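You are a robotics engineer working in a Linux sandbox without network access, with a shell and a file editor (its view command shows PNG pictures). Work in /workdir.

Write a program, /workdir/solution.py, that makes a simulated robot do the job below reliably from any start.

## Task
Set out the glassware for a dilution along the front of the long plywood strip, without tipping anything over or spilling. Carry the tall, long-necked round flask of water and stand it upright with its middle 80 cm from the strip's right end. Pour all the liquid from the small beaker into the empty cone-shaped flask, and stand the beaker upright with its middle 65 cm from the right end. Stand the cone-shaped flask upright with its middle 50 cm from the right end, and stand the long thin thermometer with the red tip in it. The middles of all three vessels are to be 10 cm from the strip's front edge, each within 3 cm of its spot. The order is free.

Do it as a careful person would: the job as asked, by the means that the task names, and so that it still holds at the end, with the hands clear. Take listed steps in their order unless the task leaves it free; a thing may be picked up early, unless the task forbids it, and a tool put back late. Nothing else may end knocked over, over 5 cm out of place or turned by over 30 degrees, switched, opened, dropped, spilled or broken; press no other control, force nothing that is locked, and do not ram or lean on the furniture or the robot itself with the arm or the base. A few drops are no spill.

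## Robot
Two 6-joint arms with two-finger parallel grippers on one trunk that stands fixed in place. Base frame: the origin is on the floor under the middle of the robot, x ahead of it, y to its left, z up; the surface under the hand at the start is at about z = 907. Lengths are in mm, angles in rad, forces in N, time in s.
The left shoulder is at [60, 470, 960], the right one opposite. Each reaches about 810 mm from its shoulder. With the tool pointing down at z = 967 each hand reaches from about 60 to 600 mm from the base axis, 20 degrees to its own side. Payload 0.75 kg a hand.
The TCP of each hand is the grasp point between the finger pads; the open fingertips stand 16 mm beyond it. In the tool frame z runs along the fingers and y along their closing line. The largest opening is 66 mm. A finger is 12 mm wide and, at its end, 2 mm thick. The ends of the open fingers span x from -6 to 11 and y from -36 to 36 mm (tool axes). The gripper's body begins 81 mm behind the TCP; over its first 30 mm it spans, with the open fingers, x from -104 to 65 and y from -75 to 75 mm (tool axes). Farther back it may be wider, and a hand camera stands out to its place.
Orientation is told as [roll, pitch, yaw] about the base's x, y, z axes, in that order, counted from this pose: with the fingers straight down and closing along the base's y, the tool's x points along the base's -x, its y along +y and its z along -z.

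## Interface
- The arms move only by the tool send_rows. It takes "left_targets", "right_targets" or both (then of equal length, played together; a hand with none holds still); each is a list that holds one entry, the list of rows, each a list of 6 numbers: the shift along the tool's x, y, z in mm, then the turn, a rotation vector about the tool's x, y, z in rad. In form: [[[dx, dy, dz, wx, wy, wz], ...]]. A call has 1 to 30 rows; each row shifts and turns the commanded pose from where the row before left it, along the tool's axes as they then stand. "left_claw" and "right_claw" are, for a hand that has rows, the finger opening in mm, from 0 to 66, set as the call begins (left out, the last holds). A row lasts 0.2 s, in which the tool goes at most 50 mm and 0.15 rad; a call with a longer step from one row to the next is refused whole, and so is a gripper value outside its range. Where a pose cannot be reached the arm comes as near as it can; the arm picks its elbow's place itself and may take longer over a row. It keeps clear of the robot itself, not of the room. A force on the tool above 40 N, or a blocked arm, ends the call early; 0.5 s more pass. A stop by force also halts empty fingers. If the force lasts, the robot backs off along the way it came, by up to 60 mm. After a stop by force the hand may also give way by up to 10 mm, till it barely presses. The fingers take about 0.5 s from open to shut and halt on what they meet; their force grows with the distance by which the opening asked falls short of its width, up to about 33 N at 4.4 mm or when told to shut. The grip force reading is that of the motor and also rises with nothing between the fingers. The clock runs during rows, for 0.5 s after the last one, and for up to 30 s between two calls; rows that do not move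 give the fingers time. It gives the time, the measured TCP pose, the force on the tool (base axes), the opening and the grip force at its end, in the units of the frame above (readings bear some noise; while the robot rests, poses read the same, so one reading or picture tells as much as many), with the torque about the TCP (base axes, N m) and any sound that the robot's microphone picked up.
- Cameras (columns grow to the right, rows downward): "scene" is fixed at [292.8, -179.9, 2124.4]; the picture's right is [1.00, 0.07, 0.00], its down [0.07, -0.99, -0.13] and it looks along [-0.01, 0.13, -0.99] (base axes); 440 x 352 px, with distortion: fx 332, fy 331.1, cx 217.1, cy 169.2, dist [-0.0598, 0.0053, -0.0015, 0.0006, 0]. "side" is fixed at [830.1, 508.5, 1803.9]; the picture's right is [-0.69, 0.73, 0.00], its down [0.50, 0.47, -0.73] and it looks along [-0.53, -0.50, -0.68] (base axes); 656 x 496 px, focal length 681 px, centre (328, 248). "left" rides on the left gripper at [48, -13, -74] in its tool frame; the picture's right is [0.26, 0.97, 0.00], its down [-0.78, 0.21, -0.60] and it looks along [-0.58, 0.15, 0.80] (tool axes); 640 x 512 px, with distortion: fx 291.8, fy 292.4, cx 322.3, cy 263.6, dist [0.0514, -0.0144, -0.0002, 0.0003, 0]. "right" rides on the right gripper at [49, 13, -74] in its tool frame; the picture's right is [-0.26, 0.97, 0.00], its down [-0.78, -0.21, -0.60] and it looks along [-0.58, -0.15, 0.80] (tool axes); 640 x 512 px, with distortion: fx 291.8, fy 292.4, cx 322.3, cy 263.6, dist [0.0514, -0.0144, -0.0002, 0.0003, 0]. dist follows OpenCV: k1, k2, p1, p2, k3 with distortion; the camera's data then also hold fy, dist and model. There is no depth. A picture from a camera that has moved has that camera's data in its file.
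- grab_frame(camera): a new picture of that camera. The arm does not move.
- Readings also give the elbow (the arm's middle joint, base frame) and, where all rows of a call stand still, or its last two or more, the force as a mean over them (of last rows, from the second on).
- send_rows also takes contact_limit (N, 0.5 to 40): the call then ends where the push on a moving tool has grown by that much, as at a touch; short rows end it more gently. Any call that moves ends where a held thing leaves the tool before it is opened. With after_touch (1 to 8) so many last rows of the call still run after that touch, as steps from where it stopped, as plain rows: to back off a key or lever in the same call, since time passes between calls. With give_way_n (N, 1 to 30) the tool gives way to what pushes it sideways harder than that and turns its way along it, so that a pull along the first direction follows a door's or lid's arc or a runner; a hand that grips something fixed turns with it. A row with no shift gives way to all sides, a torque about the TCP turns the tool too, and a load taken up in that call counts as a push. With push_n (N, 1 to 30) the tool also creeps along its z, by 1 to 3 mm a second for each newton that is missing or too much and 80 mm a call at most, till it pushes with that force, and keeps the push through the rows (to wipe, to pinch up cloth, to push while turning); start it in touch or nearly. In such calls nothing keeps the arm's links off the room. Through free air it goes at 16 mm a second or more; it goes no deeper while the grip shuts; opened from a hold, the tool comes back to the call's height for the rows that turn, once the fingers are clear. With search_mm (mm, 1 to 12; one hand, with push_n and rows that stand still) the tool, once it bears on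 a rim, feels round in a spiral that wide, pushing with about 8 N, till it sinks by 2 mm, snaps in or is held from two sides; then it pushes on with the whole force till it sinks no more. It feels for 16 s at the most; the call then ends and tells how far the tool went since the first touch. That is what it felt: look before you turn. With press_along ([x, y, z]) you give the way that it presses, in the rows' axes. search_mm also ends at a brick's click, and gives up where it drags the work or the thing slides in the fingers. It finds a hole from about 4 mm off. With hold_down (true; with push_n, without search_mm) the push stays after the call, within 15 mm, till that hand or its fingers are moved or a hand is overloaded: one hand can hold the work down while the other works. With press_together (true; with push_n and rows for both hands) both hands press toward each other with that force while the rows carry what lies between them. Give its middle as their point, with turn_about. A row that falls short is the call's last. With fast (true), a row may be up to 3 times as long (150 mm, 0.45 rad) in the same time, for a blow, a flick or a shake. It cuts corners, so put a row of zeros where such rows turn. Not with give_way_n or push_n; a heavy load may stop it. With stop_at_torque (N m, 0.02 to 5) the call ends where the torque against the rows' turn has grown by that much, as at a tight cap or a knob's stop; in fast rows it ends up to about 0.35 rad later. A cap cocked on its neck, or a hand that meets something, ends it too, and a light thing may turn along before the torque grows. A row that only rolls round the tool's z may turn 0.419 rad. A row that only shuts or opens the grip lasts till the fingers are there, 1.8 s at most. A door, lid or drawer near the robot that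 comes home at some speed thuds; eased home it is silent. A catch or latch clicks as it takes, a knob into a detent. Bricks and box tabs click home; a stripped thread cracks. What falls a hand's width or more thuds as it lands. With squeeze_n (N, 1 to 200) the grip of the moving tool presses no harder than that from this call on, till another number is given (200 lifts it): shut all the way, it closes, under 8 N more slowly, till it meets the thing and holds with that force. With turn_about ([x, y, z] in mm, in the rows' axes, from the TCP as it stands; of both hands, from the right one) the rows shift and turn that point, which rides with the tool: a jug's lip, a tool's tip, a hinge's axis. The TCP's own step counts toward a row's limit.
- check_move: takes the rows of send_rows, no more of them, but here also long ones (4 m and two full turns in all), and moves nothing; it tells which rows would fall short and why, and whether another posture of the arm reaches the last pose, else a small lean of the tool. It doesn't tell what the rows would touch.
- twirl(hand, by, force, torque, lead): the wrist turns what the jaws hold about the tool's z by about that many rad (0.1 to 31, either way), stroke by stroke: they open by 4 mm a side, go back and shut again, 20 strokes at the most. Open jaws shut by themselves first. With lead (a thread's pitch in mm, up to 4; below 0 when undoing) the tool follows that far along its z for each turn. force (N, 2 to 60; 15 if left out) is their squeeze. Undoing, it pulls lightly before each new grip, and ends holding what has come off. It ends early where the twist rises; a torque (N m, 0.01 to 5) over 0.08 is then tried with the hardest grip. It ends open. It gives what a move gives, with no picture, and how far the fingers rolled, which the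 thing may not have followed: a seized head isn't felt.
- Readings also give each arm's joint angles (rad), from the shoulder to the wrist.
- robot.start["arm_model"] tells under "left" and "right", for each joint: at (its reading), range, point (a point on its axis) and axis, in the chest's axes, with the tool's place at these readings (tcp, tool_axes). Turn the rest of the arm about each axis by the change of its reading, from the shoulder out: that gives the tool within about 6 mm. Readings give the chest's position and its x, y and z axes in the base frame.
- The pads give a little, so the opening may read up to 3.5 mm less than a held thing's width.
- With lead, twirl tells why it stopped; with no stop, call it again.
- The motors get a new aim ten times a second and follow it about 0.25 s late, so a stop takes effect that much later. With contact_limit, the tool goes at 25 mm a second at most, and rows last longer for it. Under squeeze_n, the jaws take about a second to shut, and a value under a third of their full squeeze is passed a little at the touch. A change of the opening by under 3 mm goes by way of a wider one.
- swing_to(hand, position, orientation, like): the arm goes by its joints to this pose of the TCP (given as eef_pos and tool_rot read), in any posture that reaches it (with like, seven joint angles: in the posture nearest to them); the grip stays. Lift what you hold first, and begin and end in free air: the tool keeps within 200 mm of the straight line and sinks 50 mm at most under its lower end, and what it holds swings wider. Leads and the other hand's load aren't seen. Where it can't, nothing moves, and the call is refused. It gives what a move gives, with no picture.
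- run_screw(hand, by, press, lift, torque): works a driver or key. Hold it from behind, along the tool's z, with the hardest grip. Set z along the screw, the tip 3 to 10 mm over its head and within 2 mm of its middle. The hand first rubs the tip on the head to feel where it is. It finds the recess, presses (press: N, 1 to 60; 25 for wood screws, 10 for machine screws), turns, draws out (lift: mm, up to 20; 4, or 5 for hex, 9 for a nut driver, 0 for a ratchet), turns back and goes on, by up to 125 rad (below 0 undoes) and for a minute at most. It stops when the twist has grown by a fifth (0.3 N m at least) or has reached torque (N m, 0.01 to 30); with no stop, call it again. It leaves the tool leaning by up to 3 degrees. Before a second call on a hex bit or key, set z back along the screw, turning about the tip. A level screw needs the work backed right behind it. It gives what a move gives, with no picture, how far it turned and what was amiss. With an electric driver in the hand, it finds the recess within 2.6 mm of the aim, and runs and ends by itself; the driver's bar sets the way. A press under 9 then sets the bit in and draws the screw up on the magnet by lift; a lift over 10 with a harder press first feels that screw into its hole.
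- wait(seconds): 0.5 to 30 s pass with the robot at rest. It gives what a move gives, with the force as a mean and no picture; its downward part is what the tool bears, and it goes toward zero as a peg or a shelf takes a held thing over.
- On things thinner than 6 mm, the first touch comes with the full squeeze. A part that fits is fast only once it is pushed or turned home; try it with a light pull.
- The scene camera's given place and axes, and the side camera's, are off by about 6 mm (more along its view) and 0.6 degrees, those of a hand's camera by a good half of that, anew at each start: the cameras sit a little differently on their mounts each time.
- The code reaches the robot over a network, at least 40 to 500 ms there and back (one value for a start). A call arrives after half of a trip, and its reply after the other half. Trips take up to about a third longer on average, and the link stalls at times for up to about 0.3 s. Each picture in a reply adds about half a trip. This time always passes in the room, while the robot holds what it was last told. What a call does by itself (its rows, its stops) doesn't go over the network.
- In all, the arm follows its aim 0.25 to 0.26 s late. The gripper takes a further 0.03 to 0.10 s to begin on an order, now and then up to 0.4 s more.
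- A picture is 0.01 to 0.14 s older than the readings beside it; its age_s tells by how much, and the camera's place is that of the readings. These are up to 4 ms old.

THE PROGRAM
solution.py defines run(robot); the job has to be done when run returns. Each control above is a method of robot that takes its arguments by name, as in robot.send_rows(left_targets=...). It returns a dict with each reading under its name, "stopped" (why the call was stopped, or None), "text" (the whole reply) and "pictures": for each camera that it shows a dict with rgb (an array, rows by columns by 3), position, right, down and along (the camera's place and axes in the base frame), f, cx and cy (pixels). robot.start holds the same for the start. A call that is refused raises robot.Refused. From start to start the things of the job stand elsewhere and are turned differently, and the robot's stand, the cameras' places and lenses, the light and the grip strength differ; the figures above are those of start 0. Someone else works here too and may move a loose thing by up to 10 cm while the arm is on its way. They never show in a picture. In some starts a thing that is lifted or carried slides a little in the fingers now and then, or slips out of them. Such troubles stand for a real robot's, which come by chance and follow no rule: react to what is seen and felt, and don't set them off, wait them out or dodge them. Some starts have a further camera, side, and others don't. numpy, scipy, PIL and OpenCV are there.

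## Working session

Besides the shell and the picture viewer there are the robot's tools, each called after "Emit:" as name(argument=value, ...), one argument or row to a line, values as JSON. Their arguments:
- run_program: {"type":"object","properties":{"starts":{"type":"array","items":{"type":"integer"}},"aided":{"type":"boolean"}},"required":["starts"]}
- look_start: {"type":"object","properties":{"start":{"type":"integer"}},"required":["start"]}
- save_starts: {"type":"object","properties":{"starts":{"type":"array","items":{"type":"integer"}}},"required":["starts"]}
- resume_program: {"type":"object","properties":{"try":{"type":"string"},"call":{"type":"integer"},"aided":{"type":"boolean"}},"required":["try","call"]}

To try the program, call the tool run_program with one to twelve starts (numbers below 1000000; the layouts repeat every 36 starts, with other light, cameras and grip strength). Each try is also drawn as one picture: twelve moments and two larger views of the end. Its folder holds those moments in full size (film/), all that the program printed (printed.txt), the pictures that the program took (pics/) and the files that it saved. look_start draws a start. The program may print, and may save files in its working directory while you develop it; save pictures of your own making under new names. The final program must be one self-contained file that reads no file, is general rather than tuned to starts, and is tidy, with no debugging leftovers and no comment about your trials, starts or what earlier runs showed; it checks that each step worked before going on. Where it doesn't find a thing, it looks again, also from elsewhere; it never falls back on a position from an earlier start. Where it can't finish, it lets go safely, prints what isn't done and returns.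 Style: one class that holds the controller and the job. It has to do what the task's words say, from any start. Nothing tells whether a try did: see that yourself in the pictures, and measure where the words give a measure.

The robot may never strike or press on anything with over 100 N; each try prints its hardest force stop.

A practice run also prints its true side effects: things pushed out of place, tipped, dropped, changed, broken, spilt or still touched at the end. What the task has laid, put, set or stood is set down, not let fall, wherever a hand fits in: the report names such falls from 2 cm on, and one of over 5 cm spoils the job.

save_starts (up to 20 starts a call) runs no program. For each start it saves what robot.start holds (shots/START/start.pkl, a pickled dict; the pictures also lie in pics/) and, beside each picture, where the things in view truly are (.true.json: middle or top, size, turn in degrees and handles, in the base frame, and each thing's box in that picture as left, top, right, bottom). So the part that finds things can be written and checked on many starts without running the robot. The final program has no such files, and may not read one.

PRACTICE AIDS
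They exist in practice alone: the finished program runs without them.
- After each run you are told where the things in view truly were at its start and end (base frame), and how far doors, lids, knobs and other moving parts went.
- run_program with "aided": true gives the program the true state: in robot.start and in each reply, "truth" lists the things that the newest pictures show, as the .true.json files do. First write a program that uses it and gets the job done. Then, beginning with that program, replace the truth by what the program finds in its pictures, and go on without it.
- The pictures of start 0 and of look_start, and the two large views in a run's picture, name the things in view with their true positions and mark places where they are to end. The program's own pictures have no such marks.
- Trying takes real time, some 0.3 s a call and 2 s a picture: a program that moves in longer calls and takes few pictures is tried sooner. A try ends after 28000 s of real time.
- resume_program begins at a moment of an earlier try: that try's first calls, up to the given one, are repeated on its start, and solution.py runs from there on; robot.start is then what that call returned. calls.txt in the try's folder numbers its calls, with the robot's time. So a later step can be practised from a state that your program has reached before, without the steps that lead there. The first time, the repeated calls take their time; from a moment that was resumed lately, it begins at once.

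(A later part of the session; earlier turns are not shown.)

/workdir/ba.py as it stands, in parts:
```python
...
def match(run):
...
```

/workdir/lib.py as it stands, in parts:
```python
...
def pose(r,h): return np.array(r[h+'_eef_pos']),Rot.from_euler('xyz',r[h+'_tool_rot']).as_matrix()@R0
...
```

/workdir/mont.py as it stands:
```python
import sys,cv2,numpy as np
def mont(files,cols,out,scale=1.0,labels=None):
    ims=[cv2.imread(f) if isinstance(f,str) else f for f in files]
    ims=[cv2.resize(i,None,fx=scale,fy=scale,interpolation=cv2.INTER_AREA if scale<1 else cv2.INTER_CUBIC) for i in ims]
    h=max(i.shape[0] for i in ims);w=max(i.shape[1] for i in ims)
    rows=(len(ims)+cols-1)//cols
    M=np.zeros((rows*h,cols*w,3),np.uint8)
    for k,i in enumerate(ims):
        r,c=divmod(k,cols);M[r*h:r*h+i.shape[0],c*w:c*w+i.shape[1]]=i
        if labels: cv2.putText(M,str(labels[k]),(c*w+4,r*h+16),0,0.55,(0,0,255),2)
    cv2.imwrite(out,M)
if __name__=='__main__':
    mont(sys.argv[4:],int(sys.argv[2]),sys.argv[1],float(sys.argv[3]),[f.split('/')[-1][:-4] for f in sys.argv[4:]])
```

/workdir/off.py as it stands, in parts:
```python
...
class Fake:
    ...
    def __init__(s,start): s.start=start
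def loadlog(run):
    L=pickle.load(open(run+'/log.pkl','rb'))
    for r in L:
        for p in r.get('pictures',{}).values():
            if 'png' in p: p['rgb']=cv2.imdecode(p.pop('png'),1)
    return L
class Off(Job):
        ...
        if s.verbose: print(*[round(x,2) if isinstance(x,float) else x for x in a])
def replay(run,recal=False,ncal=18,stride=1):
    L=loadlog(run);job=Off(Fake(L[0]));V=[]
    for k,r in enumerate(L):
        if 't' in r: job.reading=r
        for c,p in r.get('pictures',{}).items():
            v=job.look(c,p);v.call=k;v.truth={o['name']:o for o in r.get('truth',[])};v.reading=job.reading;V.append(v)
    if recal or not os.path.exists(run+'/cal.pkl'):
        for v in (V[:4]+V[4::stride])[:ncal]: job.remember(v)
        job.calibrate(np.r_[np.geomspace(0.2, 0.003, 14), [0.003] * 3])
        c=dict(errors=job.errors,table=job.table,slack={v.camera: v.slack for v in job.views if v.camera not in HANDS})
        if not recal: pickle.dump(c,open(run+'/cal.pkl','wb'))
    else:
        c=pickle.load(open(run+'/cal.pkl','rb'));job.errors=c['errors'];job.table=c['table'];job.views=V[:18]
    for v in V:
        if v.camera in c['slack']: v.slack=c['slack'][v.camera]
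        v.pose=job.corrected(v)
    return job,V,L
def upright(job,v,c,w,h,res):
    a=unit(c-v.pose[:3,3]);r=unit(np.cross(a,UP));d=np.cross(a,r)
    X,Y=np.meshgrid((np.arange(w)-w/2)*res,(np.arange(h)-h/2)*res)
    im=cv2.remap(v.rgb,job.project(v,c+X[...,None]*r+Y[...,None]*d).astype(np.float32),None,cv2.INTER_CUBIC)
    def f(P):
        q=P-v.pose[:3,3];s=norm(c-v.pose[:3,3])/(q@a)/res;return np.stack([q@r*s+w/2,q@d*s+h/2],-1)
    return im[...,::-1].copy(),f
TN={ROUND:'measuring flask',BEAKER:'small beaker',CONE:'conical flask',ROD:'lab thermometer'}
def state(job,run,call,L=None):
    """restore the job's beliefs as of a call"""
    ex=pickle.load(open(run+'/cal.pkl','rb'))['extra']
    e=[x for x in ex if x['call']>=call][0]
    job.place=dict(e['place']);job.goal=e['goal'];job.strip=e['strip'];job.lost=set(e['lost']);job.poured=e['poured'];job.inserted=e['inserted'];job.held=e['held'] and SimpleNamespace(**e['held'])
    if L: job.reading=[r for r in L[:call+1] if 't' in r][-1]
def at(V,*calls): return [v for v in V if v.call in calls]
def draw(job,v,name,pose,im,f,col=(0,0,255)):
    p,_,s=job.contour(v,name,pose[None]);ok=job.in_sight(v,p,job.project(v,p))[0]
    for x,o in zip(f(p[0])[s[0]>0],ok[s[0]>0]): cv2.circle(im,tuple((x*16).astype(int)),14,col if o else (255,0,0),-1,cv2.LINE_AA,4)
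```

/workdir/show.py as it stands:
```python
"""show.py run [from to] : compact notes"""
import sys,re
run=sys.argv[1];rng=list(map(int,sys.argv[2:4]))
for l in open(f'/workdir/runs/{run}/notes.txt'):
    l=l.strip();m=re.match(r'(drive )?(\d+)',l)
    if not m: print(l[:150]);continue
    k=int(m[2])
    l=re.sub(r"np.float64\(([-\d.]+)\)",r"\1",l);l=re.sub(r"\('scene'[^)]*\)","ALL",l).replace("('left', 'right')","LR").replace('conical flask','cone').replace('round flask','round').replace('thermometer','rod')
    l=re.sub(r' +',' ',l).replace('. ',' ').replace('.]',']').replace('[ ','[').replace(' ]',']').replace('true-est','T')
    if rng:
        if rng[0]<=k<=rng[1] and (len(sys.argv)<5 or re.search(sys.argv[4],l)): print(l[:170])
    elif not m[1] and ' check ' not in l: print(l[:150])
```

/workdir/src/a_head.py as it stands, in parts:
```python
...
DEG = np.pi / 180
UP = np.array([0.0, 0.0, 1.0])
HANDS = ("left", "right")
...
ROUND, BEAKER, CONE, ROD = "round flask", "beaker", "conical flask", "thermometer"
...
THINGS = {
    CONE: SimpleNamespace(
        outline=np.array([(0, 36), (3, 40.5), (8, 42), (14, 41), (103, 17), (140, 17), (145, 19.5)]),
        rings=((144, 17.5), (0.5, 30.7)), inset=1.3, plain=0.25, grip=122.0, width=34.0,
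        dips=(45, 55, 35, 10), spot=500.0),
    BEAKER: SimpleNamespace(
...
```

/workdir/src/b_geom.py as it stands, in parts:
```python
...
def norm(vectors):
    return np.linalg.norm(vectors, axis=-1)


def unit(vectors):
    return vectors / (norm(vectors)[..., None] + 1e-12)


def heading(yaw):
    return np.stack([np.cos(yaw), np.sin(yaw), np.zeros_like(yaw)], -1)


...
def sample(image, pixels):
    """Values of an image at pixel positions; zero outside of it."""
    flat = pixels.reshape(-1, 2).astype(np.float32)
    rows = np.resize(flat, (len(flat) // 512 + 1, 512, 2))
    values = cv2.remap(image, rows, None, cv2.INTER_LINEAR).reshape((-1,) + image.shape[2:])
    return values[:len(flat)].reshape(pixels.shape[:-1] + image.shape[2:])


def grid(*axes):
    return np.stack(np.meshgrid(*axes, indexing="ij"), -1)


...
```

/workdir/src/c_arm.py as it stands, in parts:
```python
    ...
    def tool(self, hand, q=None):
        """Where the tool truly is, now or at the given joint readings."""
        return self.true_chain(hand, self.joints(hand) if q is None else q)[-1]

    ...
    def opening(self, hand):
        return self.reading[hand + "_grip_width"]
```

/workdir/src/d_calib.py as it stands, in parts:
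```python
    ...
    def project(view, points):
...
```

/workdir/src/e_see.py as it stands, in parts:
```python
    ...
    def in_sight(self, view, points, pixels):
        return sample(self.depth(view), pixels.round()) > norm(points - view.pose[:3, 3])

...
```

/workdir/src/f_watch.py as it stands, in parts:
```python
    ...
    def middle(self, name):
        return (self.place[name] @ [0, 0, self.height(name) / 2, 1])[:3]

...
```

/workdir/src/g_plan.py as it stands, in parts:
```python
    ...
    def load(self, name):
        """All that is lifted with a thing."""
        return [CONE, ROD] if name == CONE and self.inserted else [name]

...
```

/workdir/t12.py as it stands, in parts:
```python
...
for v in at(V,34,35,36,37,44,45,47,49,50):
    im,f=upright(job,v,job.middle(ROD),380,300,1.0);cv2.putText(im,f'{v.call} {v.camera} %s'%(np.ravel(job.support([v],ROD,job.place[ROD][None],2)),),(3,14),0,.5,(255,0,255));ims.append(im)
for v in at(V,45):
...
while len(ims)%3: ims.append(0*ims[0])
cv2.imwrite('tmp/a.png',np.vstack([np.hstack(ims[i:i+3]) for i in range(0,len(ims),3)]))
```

```bash
cd /workdir
python3 show.py 011_start15 | grep -v "STEP beaker\|where it was: rod" | cut -c1-110
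```

```text
32 36s find cone 18 [396.72 -123.1 906.13] [0.54, 0.13, 0.12]
32 36s find beaker 18 [496.71 140.26 906.13] [0.44, 0.15, 0.15]
32 36s find round 18 [424.49 431.97 906.13] [0.42, 0.13, 0.09]
32 36s find rod 18 [453.65 -511.73 910.63] [0.32, 0.18, 0.11]
37 64s STEP cone right 30.0 False
50 79s find cone 4 [458.36 -183.2 906.13] [0.05, 0.42, 0.12, 0.11] T [62 -63 0]
50 79s SETBACK not where it was: cone
56 85s STEP cone right 30.0 False
73 103s hold cone 2.57 0.36 7.98 0.36 T [1 -1 0]
78 105s hold cone 3.09 0.4 2.81 0.39 T [1 -1 -0]
83 109s hold cone 3.32 0.36 3.1 0.36 T [-0 -0 -0]
112 141s hold beaker 2.91 0.28 2.4 0.28 T [2 -1 2]
117 144s hold beaker 4.03 0.34 4.42 0.34 T [1 -1 1]
127 158s find rod 6 [452.22 -512.44 910.63] [0.21, 0.21, 0.09, 0.06] T [-1 -3 1]
132 162s hold beaker 1.08 0.34 1.07 0.34 T [0 0 -2]
137 165s hold beaker 4.88 0.32 8.6 0.33 T [1 1 -4]
151 190s find rod 4 [452.95 -511.42 910.63] [0.28, 0.28, 0.07, 0.09] T [-1 -3 1]
173 209s hold beaker 4.34 0.26 4.78 0.26 T [2 -1 1]
178 211s hold beaker 4.18 0.35 4.41 0.35 T [-0 -3 1]
188 226s find rod 6 [453.65 -511.73 910.63] [0.2, 0.2, 0.06, 0.09] T [-1 -4 1]
193 230s hold beaker 3.5 0.36 3.44 0.36 T [0 -2 1]
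198 233s hold beaker 3.81 0.34 4.14 0.34 T [1 -2 1]
213 259s find rod 4 [452.95 -511.42 910.63] [0.29, 0.29, 0.08, 0.09] T [-1 -4 1]
235 278s hold beaker 3.24 0.27 3.49 0.26 T [1 -1 2]
240 280s hold beaker 2.81 0.34 2.47 0.34 T [0 -2 2]
250 296s find rod 6 [452.47 -511.42 910.63] [0.21, 0.21, 0.07, 0.09] T [-1 -4 1]
255 299s hold beaker 3.68 0.35 2.2 0.35 T [1 -1 1]
260 302s hold beaker 3.68 0.35 3.49 0.35 T [0 -2 2]
275 328s find rod 4 [452.46 -511.9 910.63] [0.3, 0.3, 0.07, 0.09] T [-1 -4 1]
297 347s hold beaker 3.89 0.28 3.53 0.28 T [0 -2 2]
302 349s hold beaker 4.72 0.33 5.4 0.33 T [0 -2 3]
312 364s find rod 6 [454.1 -511.14 910.63] [0.2, 0.2, 0.08, 0.06] T [-1 -3 1]
317 368s hold beaker 3.29 0.36 3.81 0.36 T [0 -1 2]
322 371s hold beaker 3.93 0.35 4.18 0.35 T [0 -2 1]
337 397s find rod 4 [452.94 -511.9 910.63] [0.3, 0.3, 0.08, 0.08] T [-1 -3 1]
359 416s hold beaker 4.52 0.26 5.1 0.26 T [1 -2 2]
364 419s hold beaker 4.14 0.35 3.97 0.34 T [-0 -2 1]
374 434s find rod 6 [453.17 -511.25 910.63] [0.21, 0.21, 0.11, 0.07] T [-1 -3 1]
379 437s hold beaker 3.7 0.35 3.54 0.35 T [1 -2 2]
384 440s hold beaker 4.06 0.35 4.75 0.35 T [1 -1 0]
399 466s find rod 4 [452.47 -512.01 910.63] [0.3, 0.3, 0.08, 0.09] T [-1 -3 1]
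422 486s hold beaker 1.87 0.15 15.3 0.33 T [1 -3 -14]
427 488s hold beaker 5.12 0.26 21.78 0.41 T [-1 0 -19]
427 488s SETBACK the beaker has slid in the fingers
437 504s find rod 6 [451.99 -511.53 910.63] [0.25, 0.25, 0.07, 0.06] T [-1 -3 1]
437 504s hold beaker 1.3 0.37 1.33 0.37 T [-2 -1 2]
447 520s find rod 6 [452.7 -511.85 910.63] [0.24, 0.24, 0.1, 0.1] T [-1 -4 1]
447 520s hold beaker 3.65 0.39 3.35 0.39 T [-1 -1 1]
454 545s tint 0.74 0.36
459 547s hold beaker 6.57 0.31 7.65 0.33 T [-2 -1 4]
464 550s hold beaker 6.97 0.29 7.2 0.31 T [-1 -0 2]
476 566s STEP round left 30.0 False
491 581s hold round 3.81 0.25 3.8 0.25 T [1 -1 1]
496 584s hold round 3.06 0.29 4.74 0.3 T [1 -1 0]
501 588s hold round 4.01 0.3 4.72 0.3 T [0 -2 1]
513 602s STEP rod right 30.0 False
535 625s find rod 4 [377.66 -550.12 910.63] [0.14, 0.18, 0.21, 0.12] T [-0 -3 1]
544 643s find rod 4 [452.95 -511.9 910.63] [0.29, 0.29, 0.08, 0.09] T [-0 -3 1]
548 643s STEP rod right 30.0 False
570 667s find rod 4 [379.3 -553.39 910.63] [0.12, 0.2, 0.21, 0.12] T [-1 -4 1]
579 685s find rod 4 [452.54 -511.83 910.63] [0.29, 0.29, 0.09, 0.08] T [-1 -4 1]
583 685s STEP rod right 30.0 False
605 709s find rod 4 [380.2 -547.37 910.63] [0.12, 0.2, 0.22, 0.12] T [-1 -3 1]
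614 726s find rod 4 [453.08 -511.67 910.63] [0.29, 0.29, 0.08, 0.09] T [-1 -3 1]
618 726s STEP rod right 30.0 False
640 750s find rod 4 [571.91 -303.62 910.63] [0.13, 0.2, 0.16, 0.12] T [-0 -3 1]
649 768s find rod 4 [452.85 -511.58 910.63] [0.28, 0.28, 0.08, 0.09] T [-0 -3 1]
653 768s STEP rod right 30.0 False
675 793s find rod 4 [377.92 -549.27 910.63] [0.13, 0.21, 0.11, 0.14] T [-1 -3 1]
684 811s find rod 4 [452.87 -511.7 910.63] [0.29, 0.29, 0.09, 0.09] T [-1 -3 1]
688 811s STEP rod right 30.0 False
709 834s find rod 4 [379.94 -550.23 910.63] [0.11, 0.21, 0.12, 0.14] T [-0 -4 1]
718 852s find rod 4 [452.63 -511.86 910.63] [0.29, 0.29, 0.08, 0.09] T [-0 -4 1]
722 852s STEP rod right 30.0 False
739 870s SETBACK a move ended early: stopped in row 1 (right hand): the force on the tool passed its limit at 
746 878s STEP rod right 30.0 False
767 901s find rod 4 [381.35 -554.91 910.63] [0.13, 0.13, 0.21, 0.2] T [-2 -3 1]
776 918s find rod 4 [452.77 -511.73 910.63] [0.28, 0.28, 0.08, 0.09] T [-2 -3 1]
780 918s STEP rod right 30.0 False
802 944s find rod 4 [375.11 -547.08 910.63] [0.13, 0.13, 0.21, 0.18] T [-1 -4 1]
```

```bash
cd /workdir && cat > slides.py <<'E'
"""true motion of held things relative to the tool, and moves of standing things"""
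from off import *
def light(run):
    L=pickle.load(open(run+'/log.pkl','rb'));job=Off(Fake(L[0]));c=pickle.load(open(run+'/cal.pkl','rb'));job.errors=c['errors'];return job,L,c
if __name__=='__main__':
  for r in sys.argv[1:]:
    job,L,c=light(r);last={};tg={}
    for k,x in enumerate(L):
        if 't' in x: job.reading=x
        extra=[key for key in x if not re.match('left|right|chest|t$|text|stop|pictures|call|truth|taken|arm_model',key)] if (re:=__import__('re')) else 0
        if extra: print(r[5:],k,[(e,x[e]) for e in extra])
        for h in HANDS:
            if 'call' in x and x['call'][1].get(h+'_claw')==0: tg[h]=job.reading['t']
        if not x.get('pictures'): continue
        for o in x.get('truth',[]):
            n=[a for a in TN if TN[a]==o['name']]
            if not n: continue
            n=n[0];p=np.array(o['centre']);hs=[h for h in HANDS if abs(job.opening(h)-THINGS[n].width)<4 and norm(job.tool(h)[:3,3]-p)<130]
            key=(hs[0],tg[hs[0]]) if hs else None
            rel=(np.linalg.inv(job.tool(hs[0]))@[*p,1])[:3] if hs else p
            if n in last:
                k0,key0,rel0,p0=last[n]
                if key0==key and norm(rel-rel0)>5: print(r[5:],k0,k,n,'held %.0fs'%(job.reading['t']-key[1]) if hs else 'MOVED',(rel-rel0).round(),'foot',o.get('foot_top_z',[907])[0]-907,'tilt',o.get('tilt'), job.opening(hs[0]) if hs else '')
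                if key0 is None and hs and n!=ROD and o.get('foot_top_z',[907])[0]-907<7: print(r[5:],k,n,'low after lift',o.get('foot_top_z',[907])[0]-907,o.get('tilt'))
            last[n]=k,key,rel,p
E
python3 slides.py runs/010_* runs/011_*
```

```text
010_start2 87 89 beaker held 15s [4. 0. 5.] foot 108.0 tilt 46 49.0
010_start2 92 99 beaker held 39s [-3.  0. -5.] foot 103.0 tilt 0 48.9
010_start2 247 253 thermometer MOVED [-6.  1.  0.] foot 0.0 tilt 0 
010_start3 142 144 round flask held 5s [12.  7. 17.] foot -4.0 tilt 7 20.8
011_start10 268 275 beaker held 41s [-4. -3.  2.] foot 103.0 tilt 1 49.5
011_start10 347 349 round flask held 6s [17.  5. 15.] foot -3.0 tilt 6 21.5
011_start14 114 116 conical flask held 5s [11.  2. 16.] foot 0.0 tilt 1 35.2
011_start14 151 153 round flask held 5s [13.  2. 15.] foot -2.0 tilt 4 19.6
011_start15 42 44 conical flask MOVED [ 64. -61.   0.] foot 0.0 tilt 0 
011_start15 421 beaker low after lift 0.0 0
011_start15 422 424 beaker held 4s [16. -1. 12.] foot 30.0 tilt 2 50.7
011_start4 145 round flask low after lift 0.0 0
011_start6 60 62 beaker held 10s [ 3. -1.  5.] foot 119.0 tilt 46 49.3
011_start6 65 72 beaker held 34s [-3.  1. -5.] foot 106.0 tilt 1 48.9
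011_start7 158 160 conical flask held 5s [14. -3. 13.] foot 0.0 tilt 1 35.0
011_start9 171 173 thermometer MOVED [-24. -89.   1.] foot 0.0 tilt 0 
011_start9 173 174 thermometer MOVED [-2. -6.  0.] foot 0.0 tilt 0 
```

```bash
cd /workdir && python3 - <<'E'
s=open('off.py').read()
s=s.replace('''def loadlog(run):
    L=pickle.load(open(run+'/log.pkl','rb'))
    for r in L:
        for p in r.get('pictures',{}).values():
''','''def loadlog(run,keep=None):
    L=pickle.load(open(run+'/log.pkl','rb'))
    for k,r in enumerate(L):
        if keep is not None and k and k not in keep: r['pictures']={}
        for p in r.get('pictures',{}).values():
''').replace("def replay(run,recal=False","def replay(run,keep=None,recal=False").replace("L=loadlog(run);","L=loadlog(run,keep);")
open('off.py','w').write(s)
E
cat > t14.py <<'E'
from off import *
run='runs/011_start15';job,V,L=replay(run,range(440,480))
ims=[]
for c in (447,459,476):
  state(job,run,c,L)
  for v in at(V,c-3,c-2,c-1,c):
    im,f=upright(job,v,job.middle(CONE)+25*UP,300,330,.8);cv2.putText(im,f'{v.call} {v.camera}',(3,14),0,.5,(255,0,255));ims.append(im)
mont(ims,4,'tmp/a.png')
E
python3 t14.py; python3 show.py 011_start15 437 460 'drive.*left|cone'
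```

```text
drive 438 left [365 -50 1093] [1.2 1.2 1.9] [6 2 8 -2 -4 7] [-6.6, 15.5, -7.0] 50.7
442 510s check cone ALL [-1 -0.4] 0.5 [-0.96 -0.38] 0.5 T [-1 -2 0]
drive 448 left [359 -55 1091] [-1.5 -1.1 -0.2] [5 2 7 -4 -4 4] [-10.9, 27.5, -14.7] 50.7
drive 450 left [334 -75 1087] [-0.3 0.5 -1.9] [4 1 15 -0 -3 -3] [-1.9, 24.5, -3.7] 50.3
drive 453 left [412 -15 1077] [0.1 -2.5 3.2] [3 5 5 -1 -1 -1] [0.3, -2.2, 4.9] 50.3
drive 455 left [381 27 1036] [2.2 -1 0.6] [4 9 -3 -2 1 -4] [17.6, -15.9, -0.5] 50.3
459 547s check cone ALL [1 1.4] 0.32 [0.96 1.34] 0.32 T [-1 -2 0]
drive 460 left [339 78 987] [-0.9 -0.1 -1.4] [3 8 2 -2 -3 -1] [-0.3, -2.8, 4.0] 50.3
```

View /workdir/tmp/a.png

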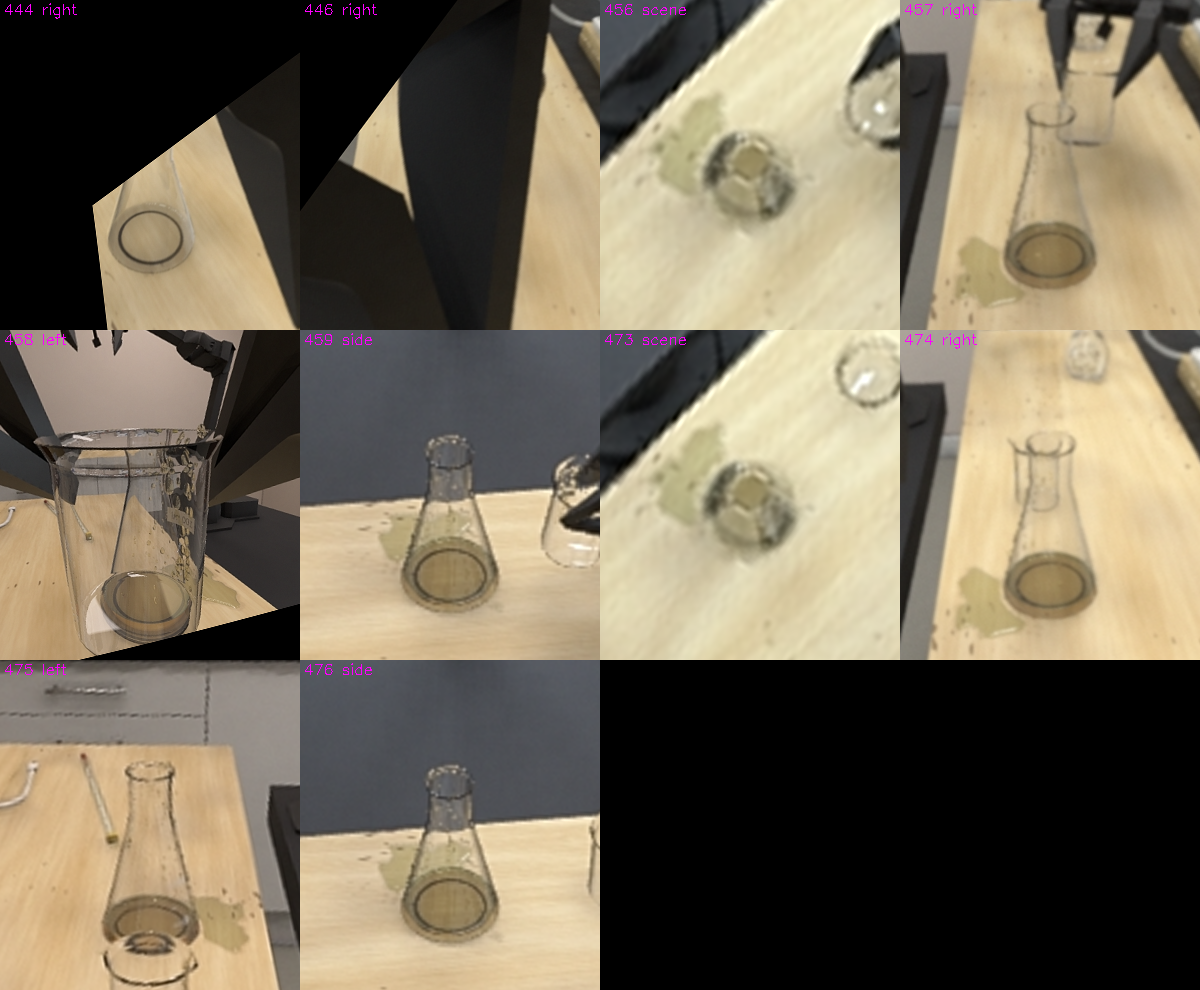

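```bash
cd /workdir && cat > pours.py <<'E'
from off import *
ims=[]
for run in sys.argv[1:]:
    ex=pickle.load(open(run+'/cal.pkl','rb'))['extra'];c=[e['call'] for e in ex if e['what']=='tint']
    if not c: continue
    c=c[-1];job,V,L=replay(run,range(c,c+28));state(job,run,c,L);p=job.place[CONE][:3,3]
    ring=p+70*heading(np.arange(0,6.3,.3))
    def q(v): return job.in_sight(v,ring,job.project(v,ring)).mean()**4*v.lens[0,0]/norm(v.pose[:3,3]-p)*unit(v.pose[:3,3]-p)[2]**.5
    v=max([v for v in V if v.call],key=q)
    im,f=upright(job,v,p+20*UP,280,250,.9);cv2.putText(im,f'{run[9:]} {v.call} {v.camera}',(3,14),0,.5,(255,0,255));ims.append(im)
mont(ims,5,'tmp/a.png')
E
python3 pours.py runs/010_* runs/011_*; grep -h tint runs/01[01]_*/notes.txt | tr '\n' ';'
```

```text
133 232s tint 0.65 0.28;99 152s tint 0.64 0.28;77 112s tint 0.44 0.21;275 431s tint 0.73 0.39;77 153s tint 0.8 0.28;80 126s tint 0.76 0.27;77 130s tint 0.52 0.18;454 545s tint 0.74 0.36;77 132s tint 0.64 0.34;77 139s tint 0.74 0.32;72 119s tint 0.79 0.17;117 171s tint 0.79 0.28;72 120s tint 0.4 0.1;77 128s tint 0.81 0.35;
```

View /workdir/tmp/a.png

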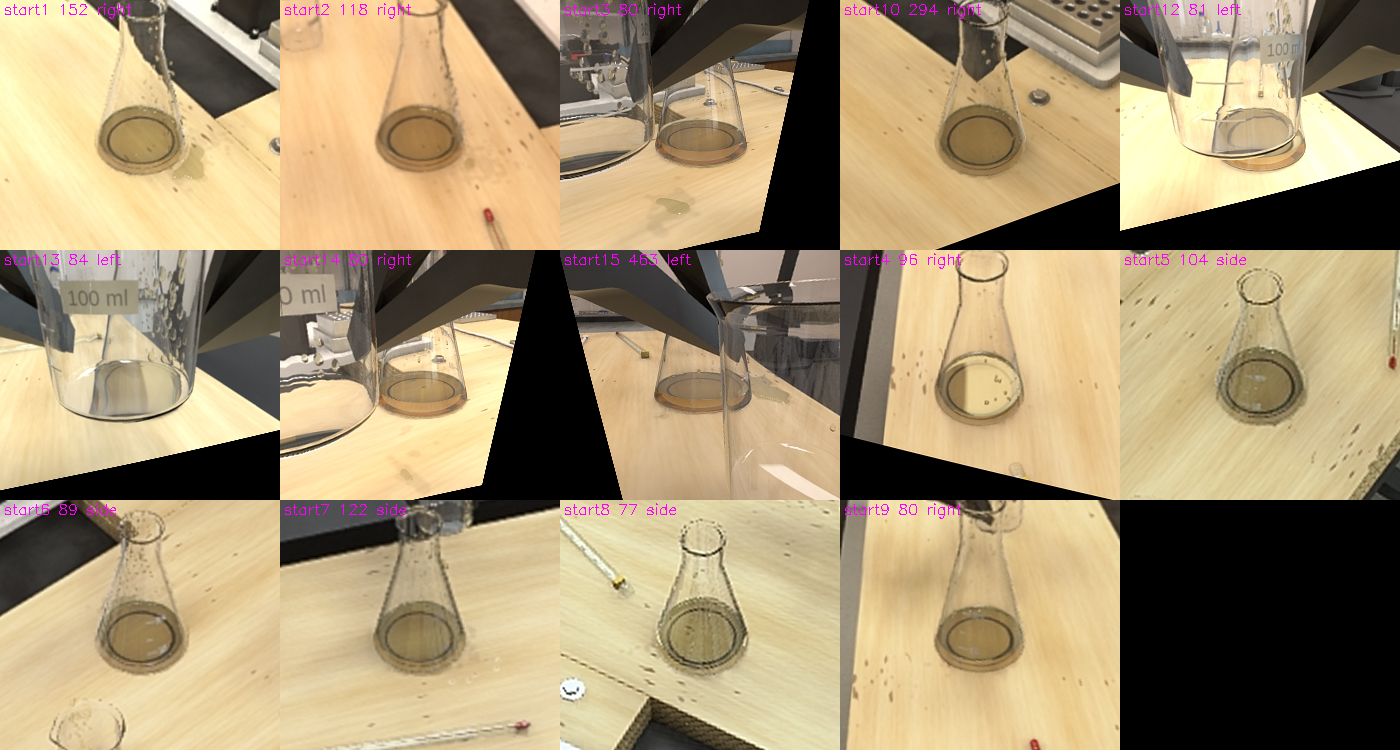

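```bash
cd /workdir && cat > pours.py <<'E'
from off import *
ims=[]
for run in sys.argv[1:]:
    ex=pickle.load(open(run+'/cal.pkl','rb'))['extra'];c=[e['call'] for e in ex if e['what']=='tint']
    if not c: continue
    c=c[-1];c0=[e['call'] for e in ex if e['what']=='hold' and e['call']<c][-1]
    job,V,L=replay(run,set(range(c+12,c+75))|set(range(38)));state(job,run,c,L);p=job.place[CONE][:3,3];H=job.held
    tr=[]
    for k in range(c0,c):
        job.reading=[r for r in L[:k+1] if 't' in r][-1];B=job.tool(H.hand)@H.hold
        if k==c0:
            to=unit(B[:3,2]*[1,1,0]);le=np.cross(UP,to);le*=np.sign(le@job.tool(H.hand)[:3,2]);R=np.array([to,le,UP])
            T={}
            for r in L[c0-4:c0+1]: T.update({o['name']:o for o in r.get('truth',[])})
            err=R@((T[TN[BEAKER]]['centre']-(B@[0,0,36.5,1])[:3])-(T[TN[CONE]]['centre']-p-72.5*UP))
        lip=(B@[0,0,72,1])[:3]+27.3*unit(-UP+B[2,2]*B[:3,2])
        if B[2,2]<.9: tr.append('%.0f:%s'%(np.arccos(B[2,2])/DEG,(R@(lip-p-145*UP)+err).round().astype(int)))
    print(run[9:],H.hand,err.round(),*tr[-3:-1])
    G=grid(np.arange(-130,130.),np.arange(-130,130.));P=p+G[...,1:]*to-G[...,:1]*le
    f=lambda v:np.log((v.rgb[...,2]+10.)/(v.rgb[...,1]+10.)).astype(np.float32)+np.log(v.rgb[...,0]+10.).astype(np.float32)
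    def med(VV):
        S=[]
        for v in VV:
            px=job.project(v,P);ok=job.in_sight(v,P,px)
            if ok.mean()>.3 and v.lens[0,0]/norm(v.pose[:3,3]-p)>.25: a=sample(f(v),px);S.append(np.where(ok,a-np.median(a[ok]),np.nan))
        return np.nanmedian(S,0)
    d=np.nan_to_num(med([v for v in V if v.call>c])-med([v for v in V if v.call<38]))
    im=cv2.cvtColor(np.clip(200+600*d,0,255).astype(np.uint8),cv2.COLOR_GRAY2BGR);cv2.circle(im,(130,130),42,(0,0,255));cv2.putText(im,f'{run[9:]}',(3,14),0,.5,(255,0,255));ims.append(im)
mont(ims,5,'tmp/a.png')
E
python3 -W ignore pours.py runs/010_* runs/011_*
```

```text
start1 right [-0.  0.  2.] 115:[ 2 -1 12] 115:[ 2 -1 11]
start2 right [ 0. -1.  1.] 115:[ 3 -1 10] 115:[ 4 -1 10]
start3 right [0. 2. 1.] 115:[ 0  2 13] 115:[ 0  2 11]
start10 right [-2. -1.  2.] 115:[ 2 -1 12] 115:[ 2 -1 11]
start12 left [ 1. -1.  0.] 115:[3 0 7] 115:[3 1 6]
start13 left [ 1. -1.  2.] 115:[ 4  0 13] 115:[ 4  0 12]
start14 right [ 2. -1.  1.] 115:[ 4 -2 12] 115:[ 4 -2 12]
start15 left [-0. -1.  0.] 115:[ 2 -1  7] 115:[ 2 -1  7]
start4 right [-4. -1.  1.] 115:[-3  1  9] 115:[-4  1  8]
start5 left [ 0. -1.  1.] 115:[3 1 6] 115:[3 1 5]
start6 right [-0.  0.  0.] 115:[2 0 6] 115:[2 0 6]
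start7 left [-1. -3. -0.] 115:[ 1 -3  6] 115:[ 1 -3  6]
start8 right [1. 1. 0.] 115:[ 2  1 10] 115:[2 1 9]
start9 left [-1. -1.  1.] 116:[ 1 -2  6] 116:[ 1 -1  6]
```

View /workdir/tmp/a.png

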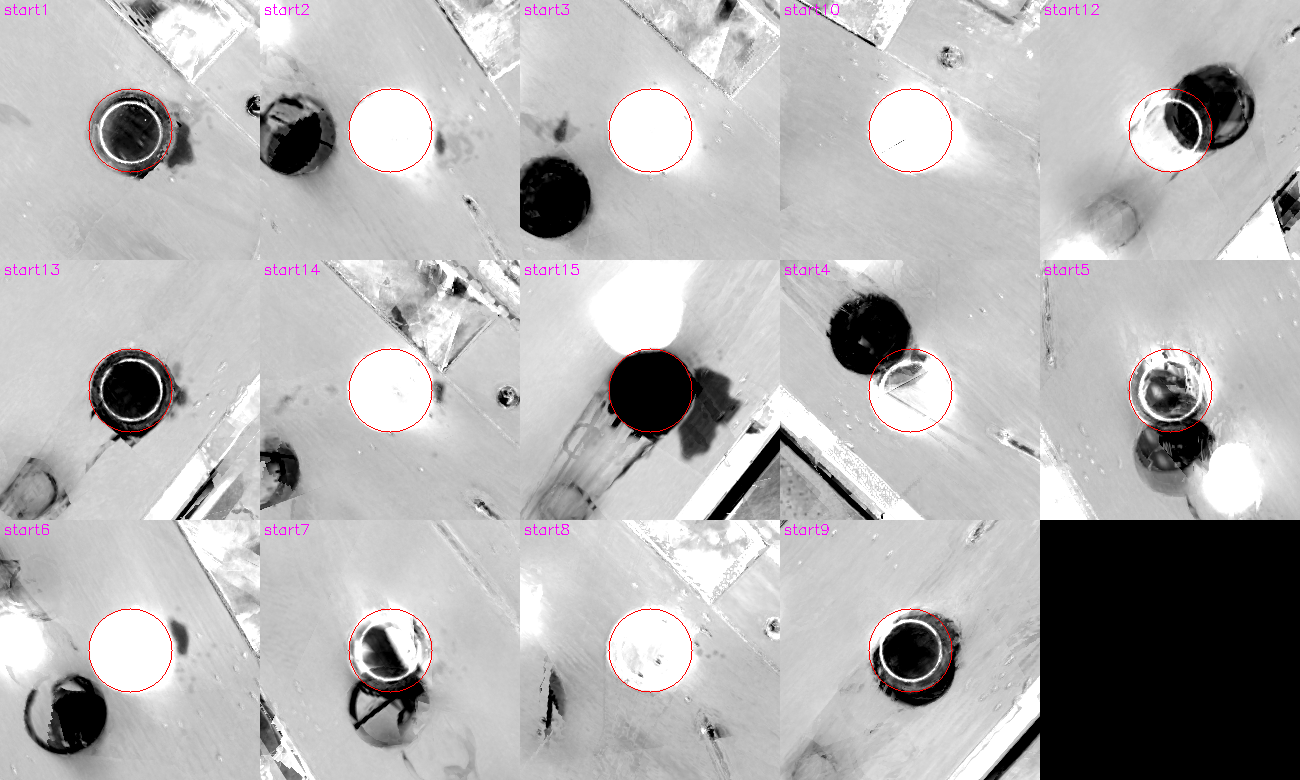

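```bash
cd /workdir && for s in 8 9 13 14 15; do python3 show.py 011_start$s 0 2000 'STEP rod|(check|find) rod' | awk '/STEP rod/{n++} n==2' | head -8 | cut -c1-110; done;  python3 show.py 011_start11 0 90 'rod'
```

```text
202 265s STEP rod right 30.0 False
207 269s check rod ALL [1.33 -0.87] 0.28 [0.58 -0.48] 0.28 T [0 2 1]
210 273s check rod LR [0.27 0.04] 0.2 [0.96 -0.48] 0.2 T [0 2 1]
213 276s check rod LR [0 0] 0.17 [0 0] 0.17 T [-1 2 1]
218 284s find rod 4 [581.67 -519.81 911.29] [0.1, 0.13, 0.22, 0.25] T [-1 2 1]
224 291s check rod ALL [8.4 -6] 0.04 [112.42 -43.2] 0.07 T [-233 202 1]
231 304s find rod 8 [441.24 -488.17 911.29] [0.03, 0.27, 0.09, 0.08] T [-233 202 1]
236 308s check rod ALL [0.03 -0.45] 0.26 [0.77 -0.58] 0.26 T [-0 2 1]
237 340s STEP rod right 30.0 False
242 348s check rod ALL [-0.8 0.98] 0.28 [-0.38 0.96] 0.28 T [3 2 4]
245 352s check rod LR [0.4 2.52] 0.21 [0 2.4] 0.21 T [3 2 4]
248 356s check rod LR [-0.3 -1.24] 0.18 [0.58 -0.96] 0.17 T [3 0 4]
254 362s check rod LR [-0.4 1.08] 0.13 [-36 82.56] 0.12 T [2 1 4]
259 370s find rod 4 [490.35 -315.56 909.28] [0.1, 0.2, 0.2, 0.15] T [2 1 4]
268 392s find rod 4 [352.89 -295.9 909.28] [0.37, 0.37, 0.13, 0.17] T [2 1 4]
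272 392s check rod ALL [-1.4 0.96] 0.19 [-0.58 1.15] 0.19 T [3 2 4]
175 226s STEP rod right 30.0 False
180 233s check rod ALL [-1.18 0.98] 0.32 [-0.58 0] 0.31 T [-1 -2 3]
183 236s check rod LR [-0.1 0.59] 0.25 [-0.38 0] 0.25 T [-1 -2 3]
186 239s check rod LR [-0.53 -0.39] 0.19 [-0.58 0] 0.19 T [-1 -1 3]
191 244s check rod LR [0.47 -0.39] 0.16 [-1.34 0] 0.16 T [-1 -2 3]
196 251s find rod 4 [599.98 -223.55 909.32] [0.12, 0.19, 0.15, 0.11] T [-1 -2 3]
205 269s find rod 4 [613.76 -218.94 909.32] [0.29, 0.29, 0.14, 0.12] T [-1 -2 3]
209 269s check rod ALL [-1.03 -0.79] 0.31 [-1.06 -0.38] 0.31 T [-1 -2 3]
211 287s STEP rod right 30.0 False
216 292s check rod ALL [0 0] 0.29 [0 0] 0.29 T [-1 1 1]
219 296s check rod LR [-1.1 1.58] 0.23 [0.96 0.58] 0.23 T [-1 1 1]
222 299s check rod LR [1.3 0.12] 0.21 [-0.58 0.38] 0.2 T [-2 0 1]
228 307s check rod LR [0.6 4.42] 0.16 [36.58 -81.65] 0.17 T [-1 0 1]
233 314s find rod 4 [468.11 -550.59 911.21] [0.12, 0.28, 0.22, 0.19] T [-1 0 1]
239 322s check rod ALL [-3.6 -18.38] 0.03 [60 -2.64] 0.04 T [157 177 1]
246 336s find rod 8 [491.28 -539.43 911.21] [0.03, 0.29, 0.09, 0.09] T [157 177 1]
548 643s STEP rod right 30.0 False
553 647s check rod ALL [0.18 0.14] 0.3 [-0.58 0] 0.3 T [-1 -3 1]
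556 651s check rod LR [0.97 0.83] 0.24 [-0.38 0.58] 0.23 T [-1 -3 1]
559 654s check rod LR [-0.39 0.61] 0.22 [0 1.06] 0.22 T [-1 -3 1]
565 660s check rod LR [-2.37 3.57] 0.15 [-1.34 4.03] 0.14 T [-1 -4 1]
570 667s find rod 4 [379.3 -553.39 910.63] [0.12, 0.2, 0.21, 0.12] T [-1 -4 1]
579 685s find rod 4 [452.54 -511.83 910.63] [0.29, 0.29, 0.09, 0.08] T [-1 -4 1]
583 685s check rod ALL [1.18 0.19] 0.26 [-0.38 0] 0.26 T [-1 -3 1]
32 34s find rod 18 [385.25 -488.71 911.08] [0.38, 0.19, 0.14]
37 61s check rod ALL [-0.36 0.18] 0.27 [-0.38 0] 0.27 T [0 -2 1]
42 67s check rod ALL [-1.6 0.16] 0.21 [-2.4 0.19] 0.21 T [0 -2 1]
60 83s check rod ALL [-0.71 -0.49] 0.27 [-2.02 -0.38] 0.26 T [0 -2 1]
65 86s check rod ALL [-0.65 -0.69] 0.27 [-2.78 -1.54] 0.26 T [0 -2 1]
70 92s check rod ALL [-2.14 0.88] 0.12 [-3.6 1.06] 0.12 T [0 -2 1]
75 99s find rod 6 [574.72 -347.12 911.08] [0.07, 0.07, 0.07, 0.07] T [0 -2 1]
76 104s SETBACK not where it was: rod
```

```bash
cd /workdir && cat > t12.py <<'E'
from off import *
ims=[]
for r,cs in ((8,(210,213)),(9,(248,254)),(14,(222,228))):
  run=f'runs/011_start{r}';job,V,L=replay(run,cs);state(job,run,cs[0])
  for v in at(V,*cs):
    im=v.rgb[...,::-1].copy();draw(job,v,ROD,job.place[ROD],im,lambda p:job.project(v,p));ims.append(im)
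mont(ims,3,'tmp/a.png',.75)
E
python3 t12.py
```

```text
(no output)
```

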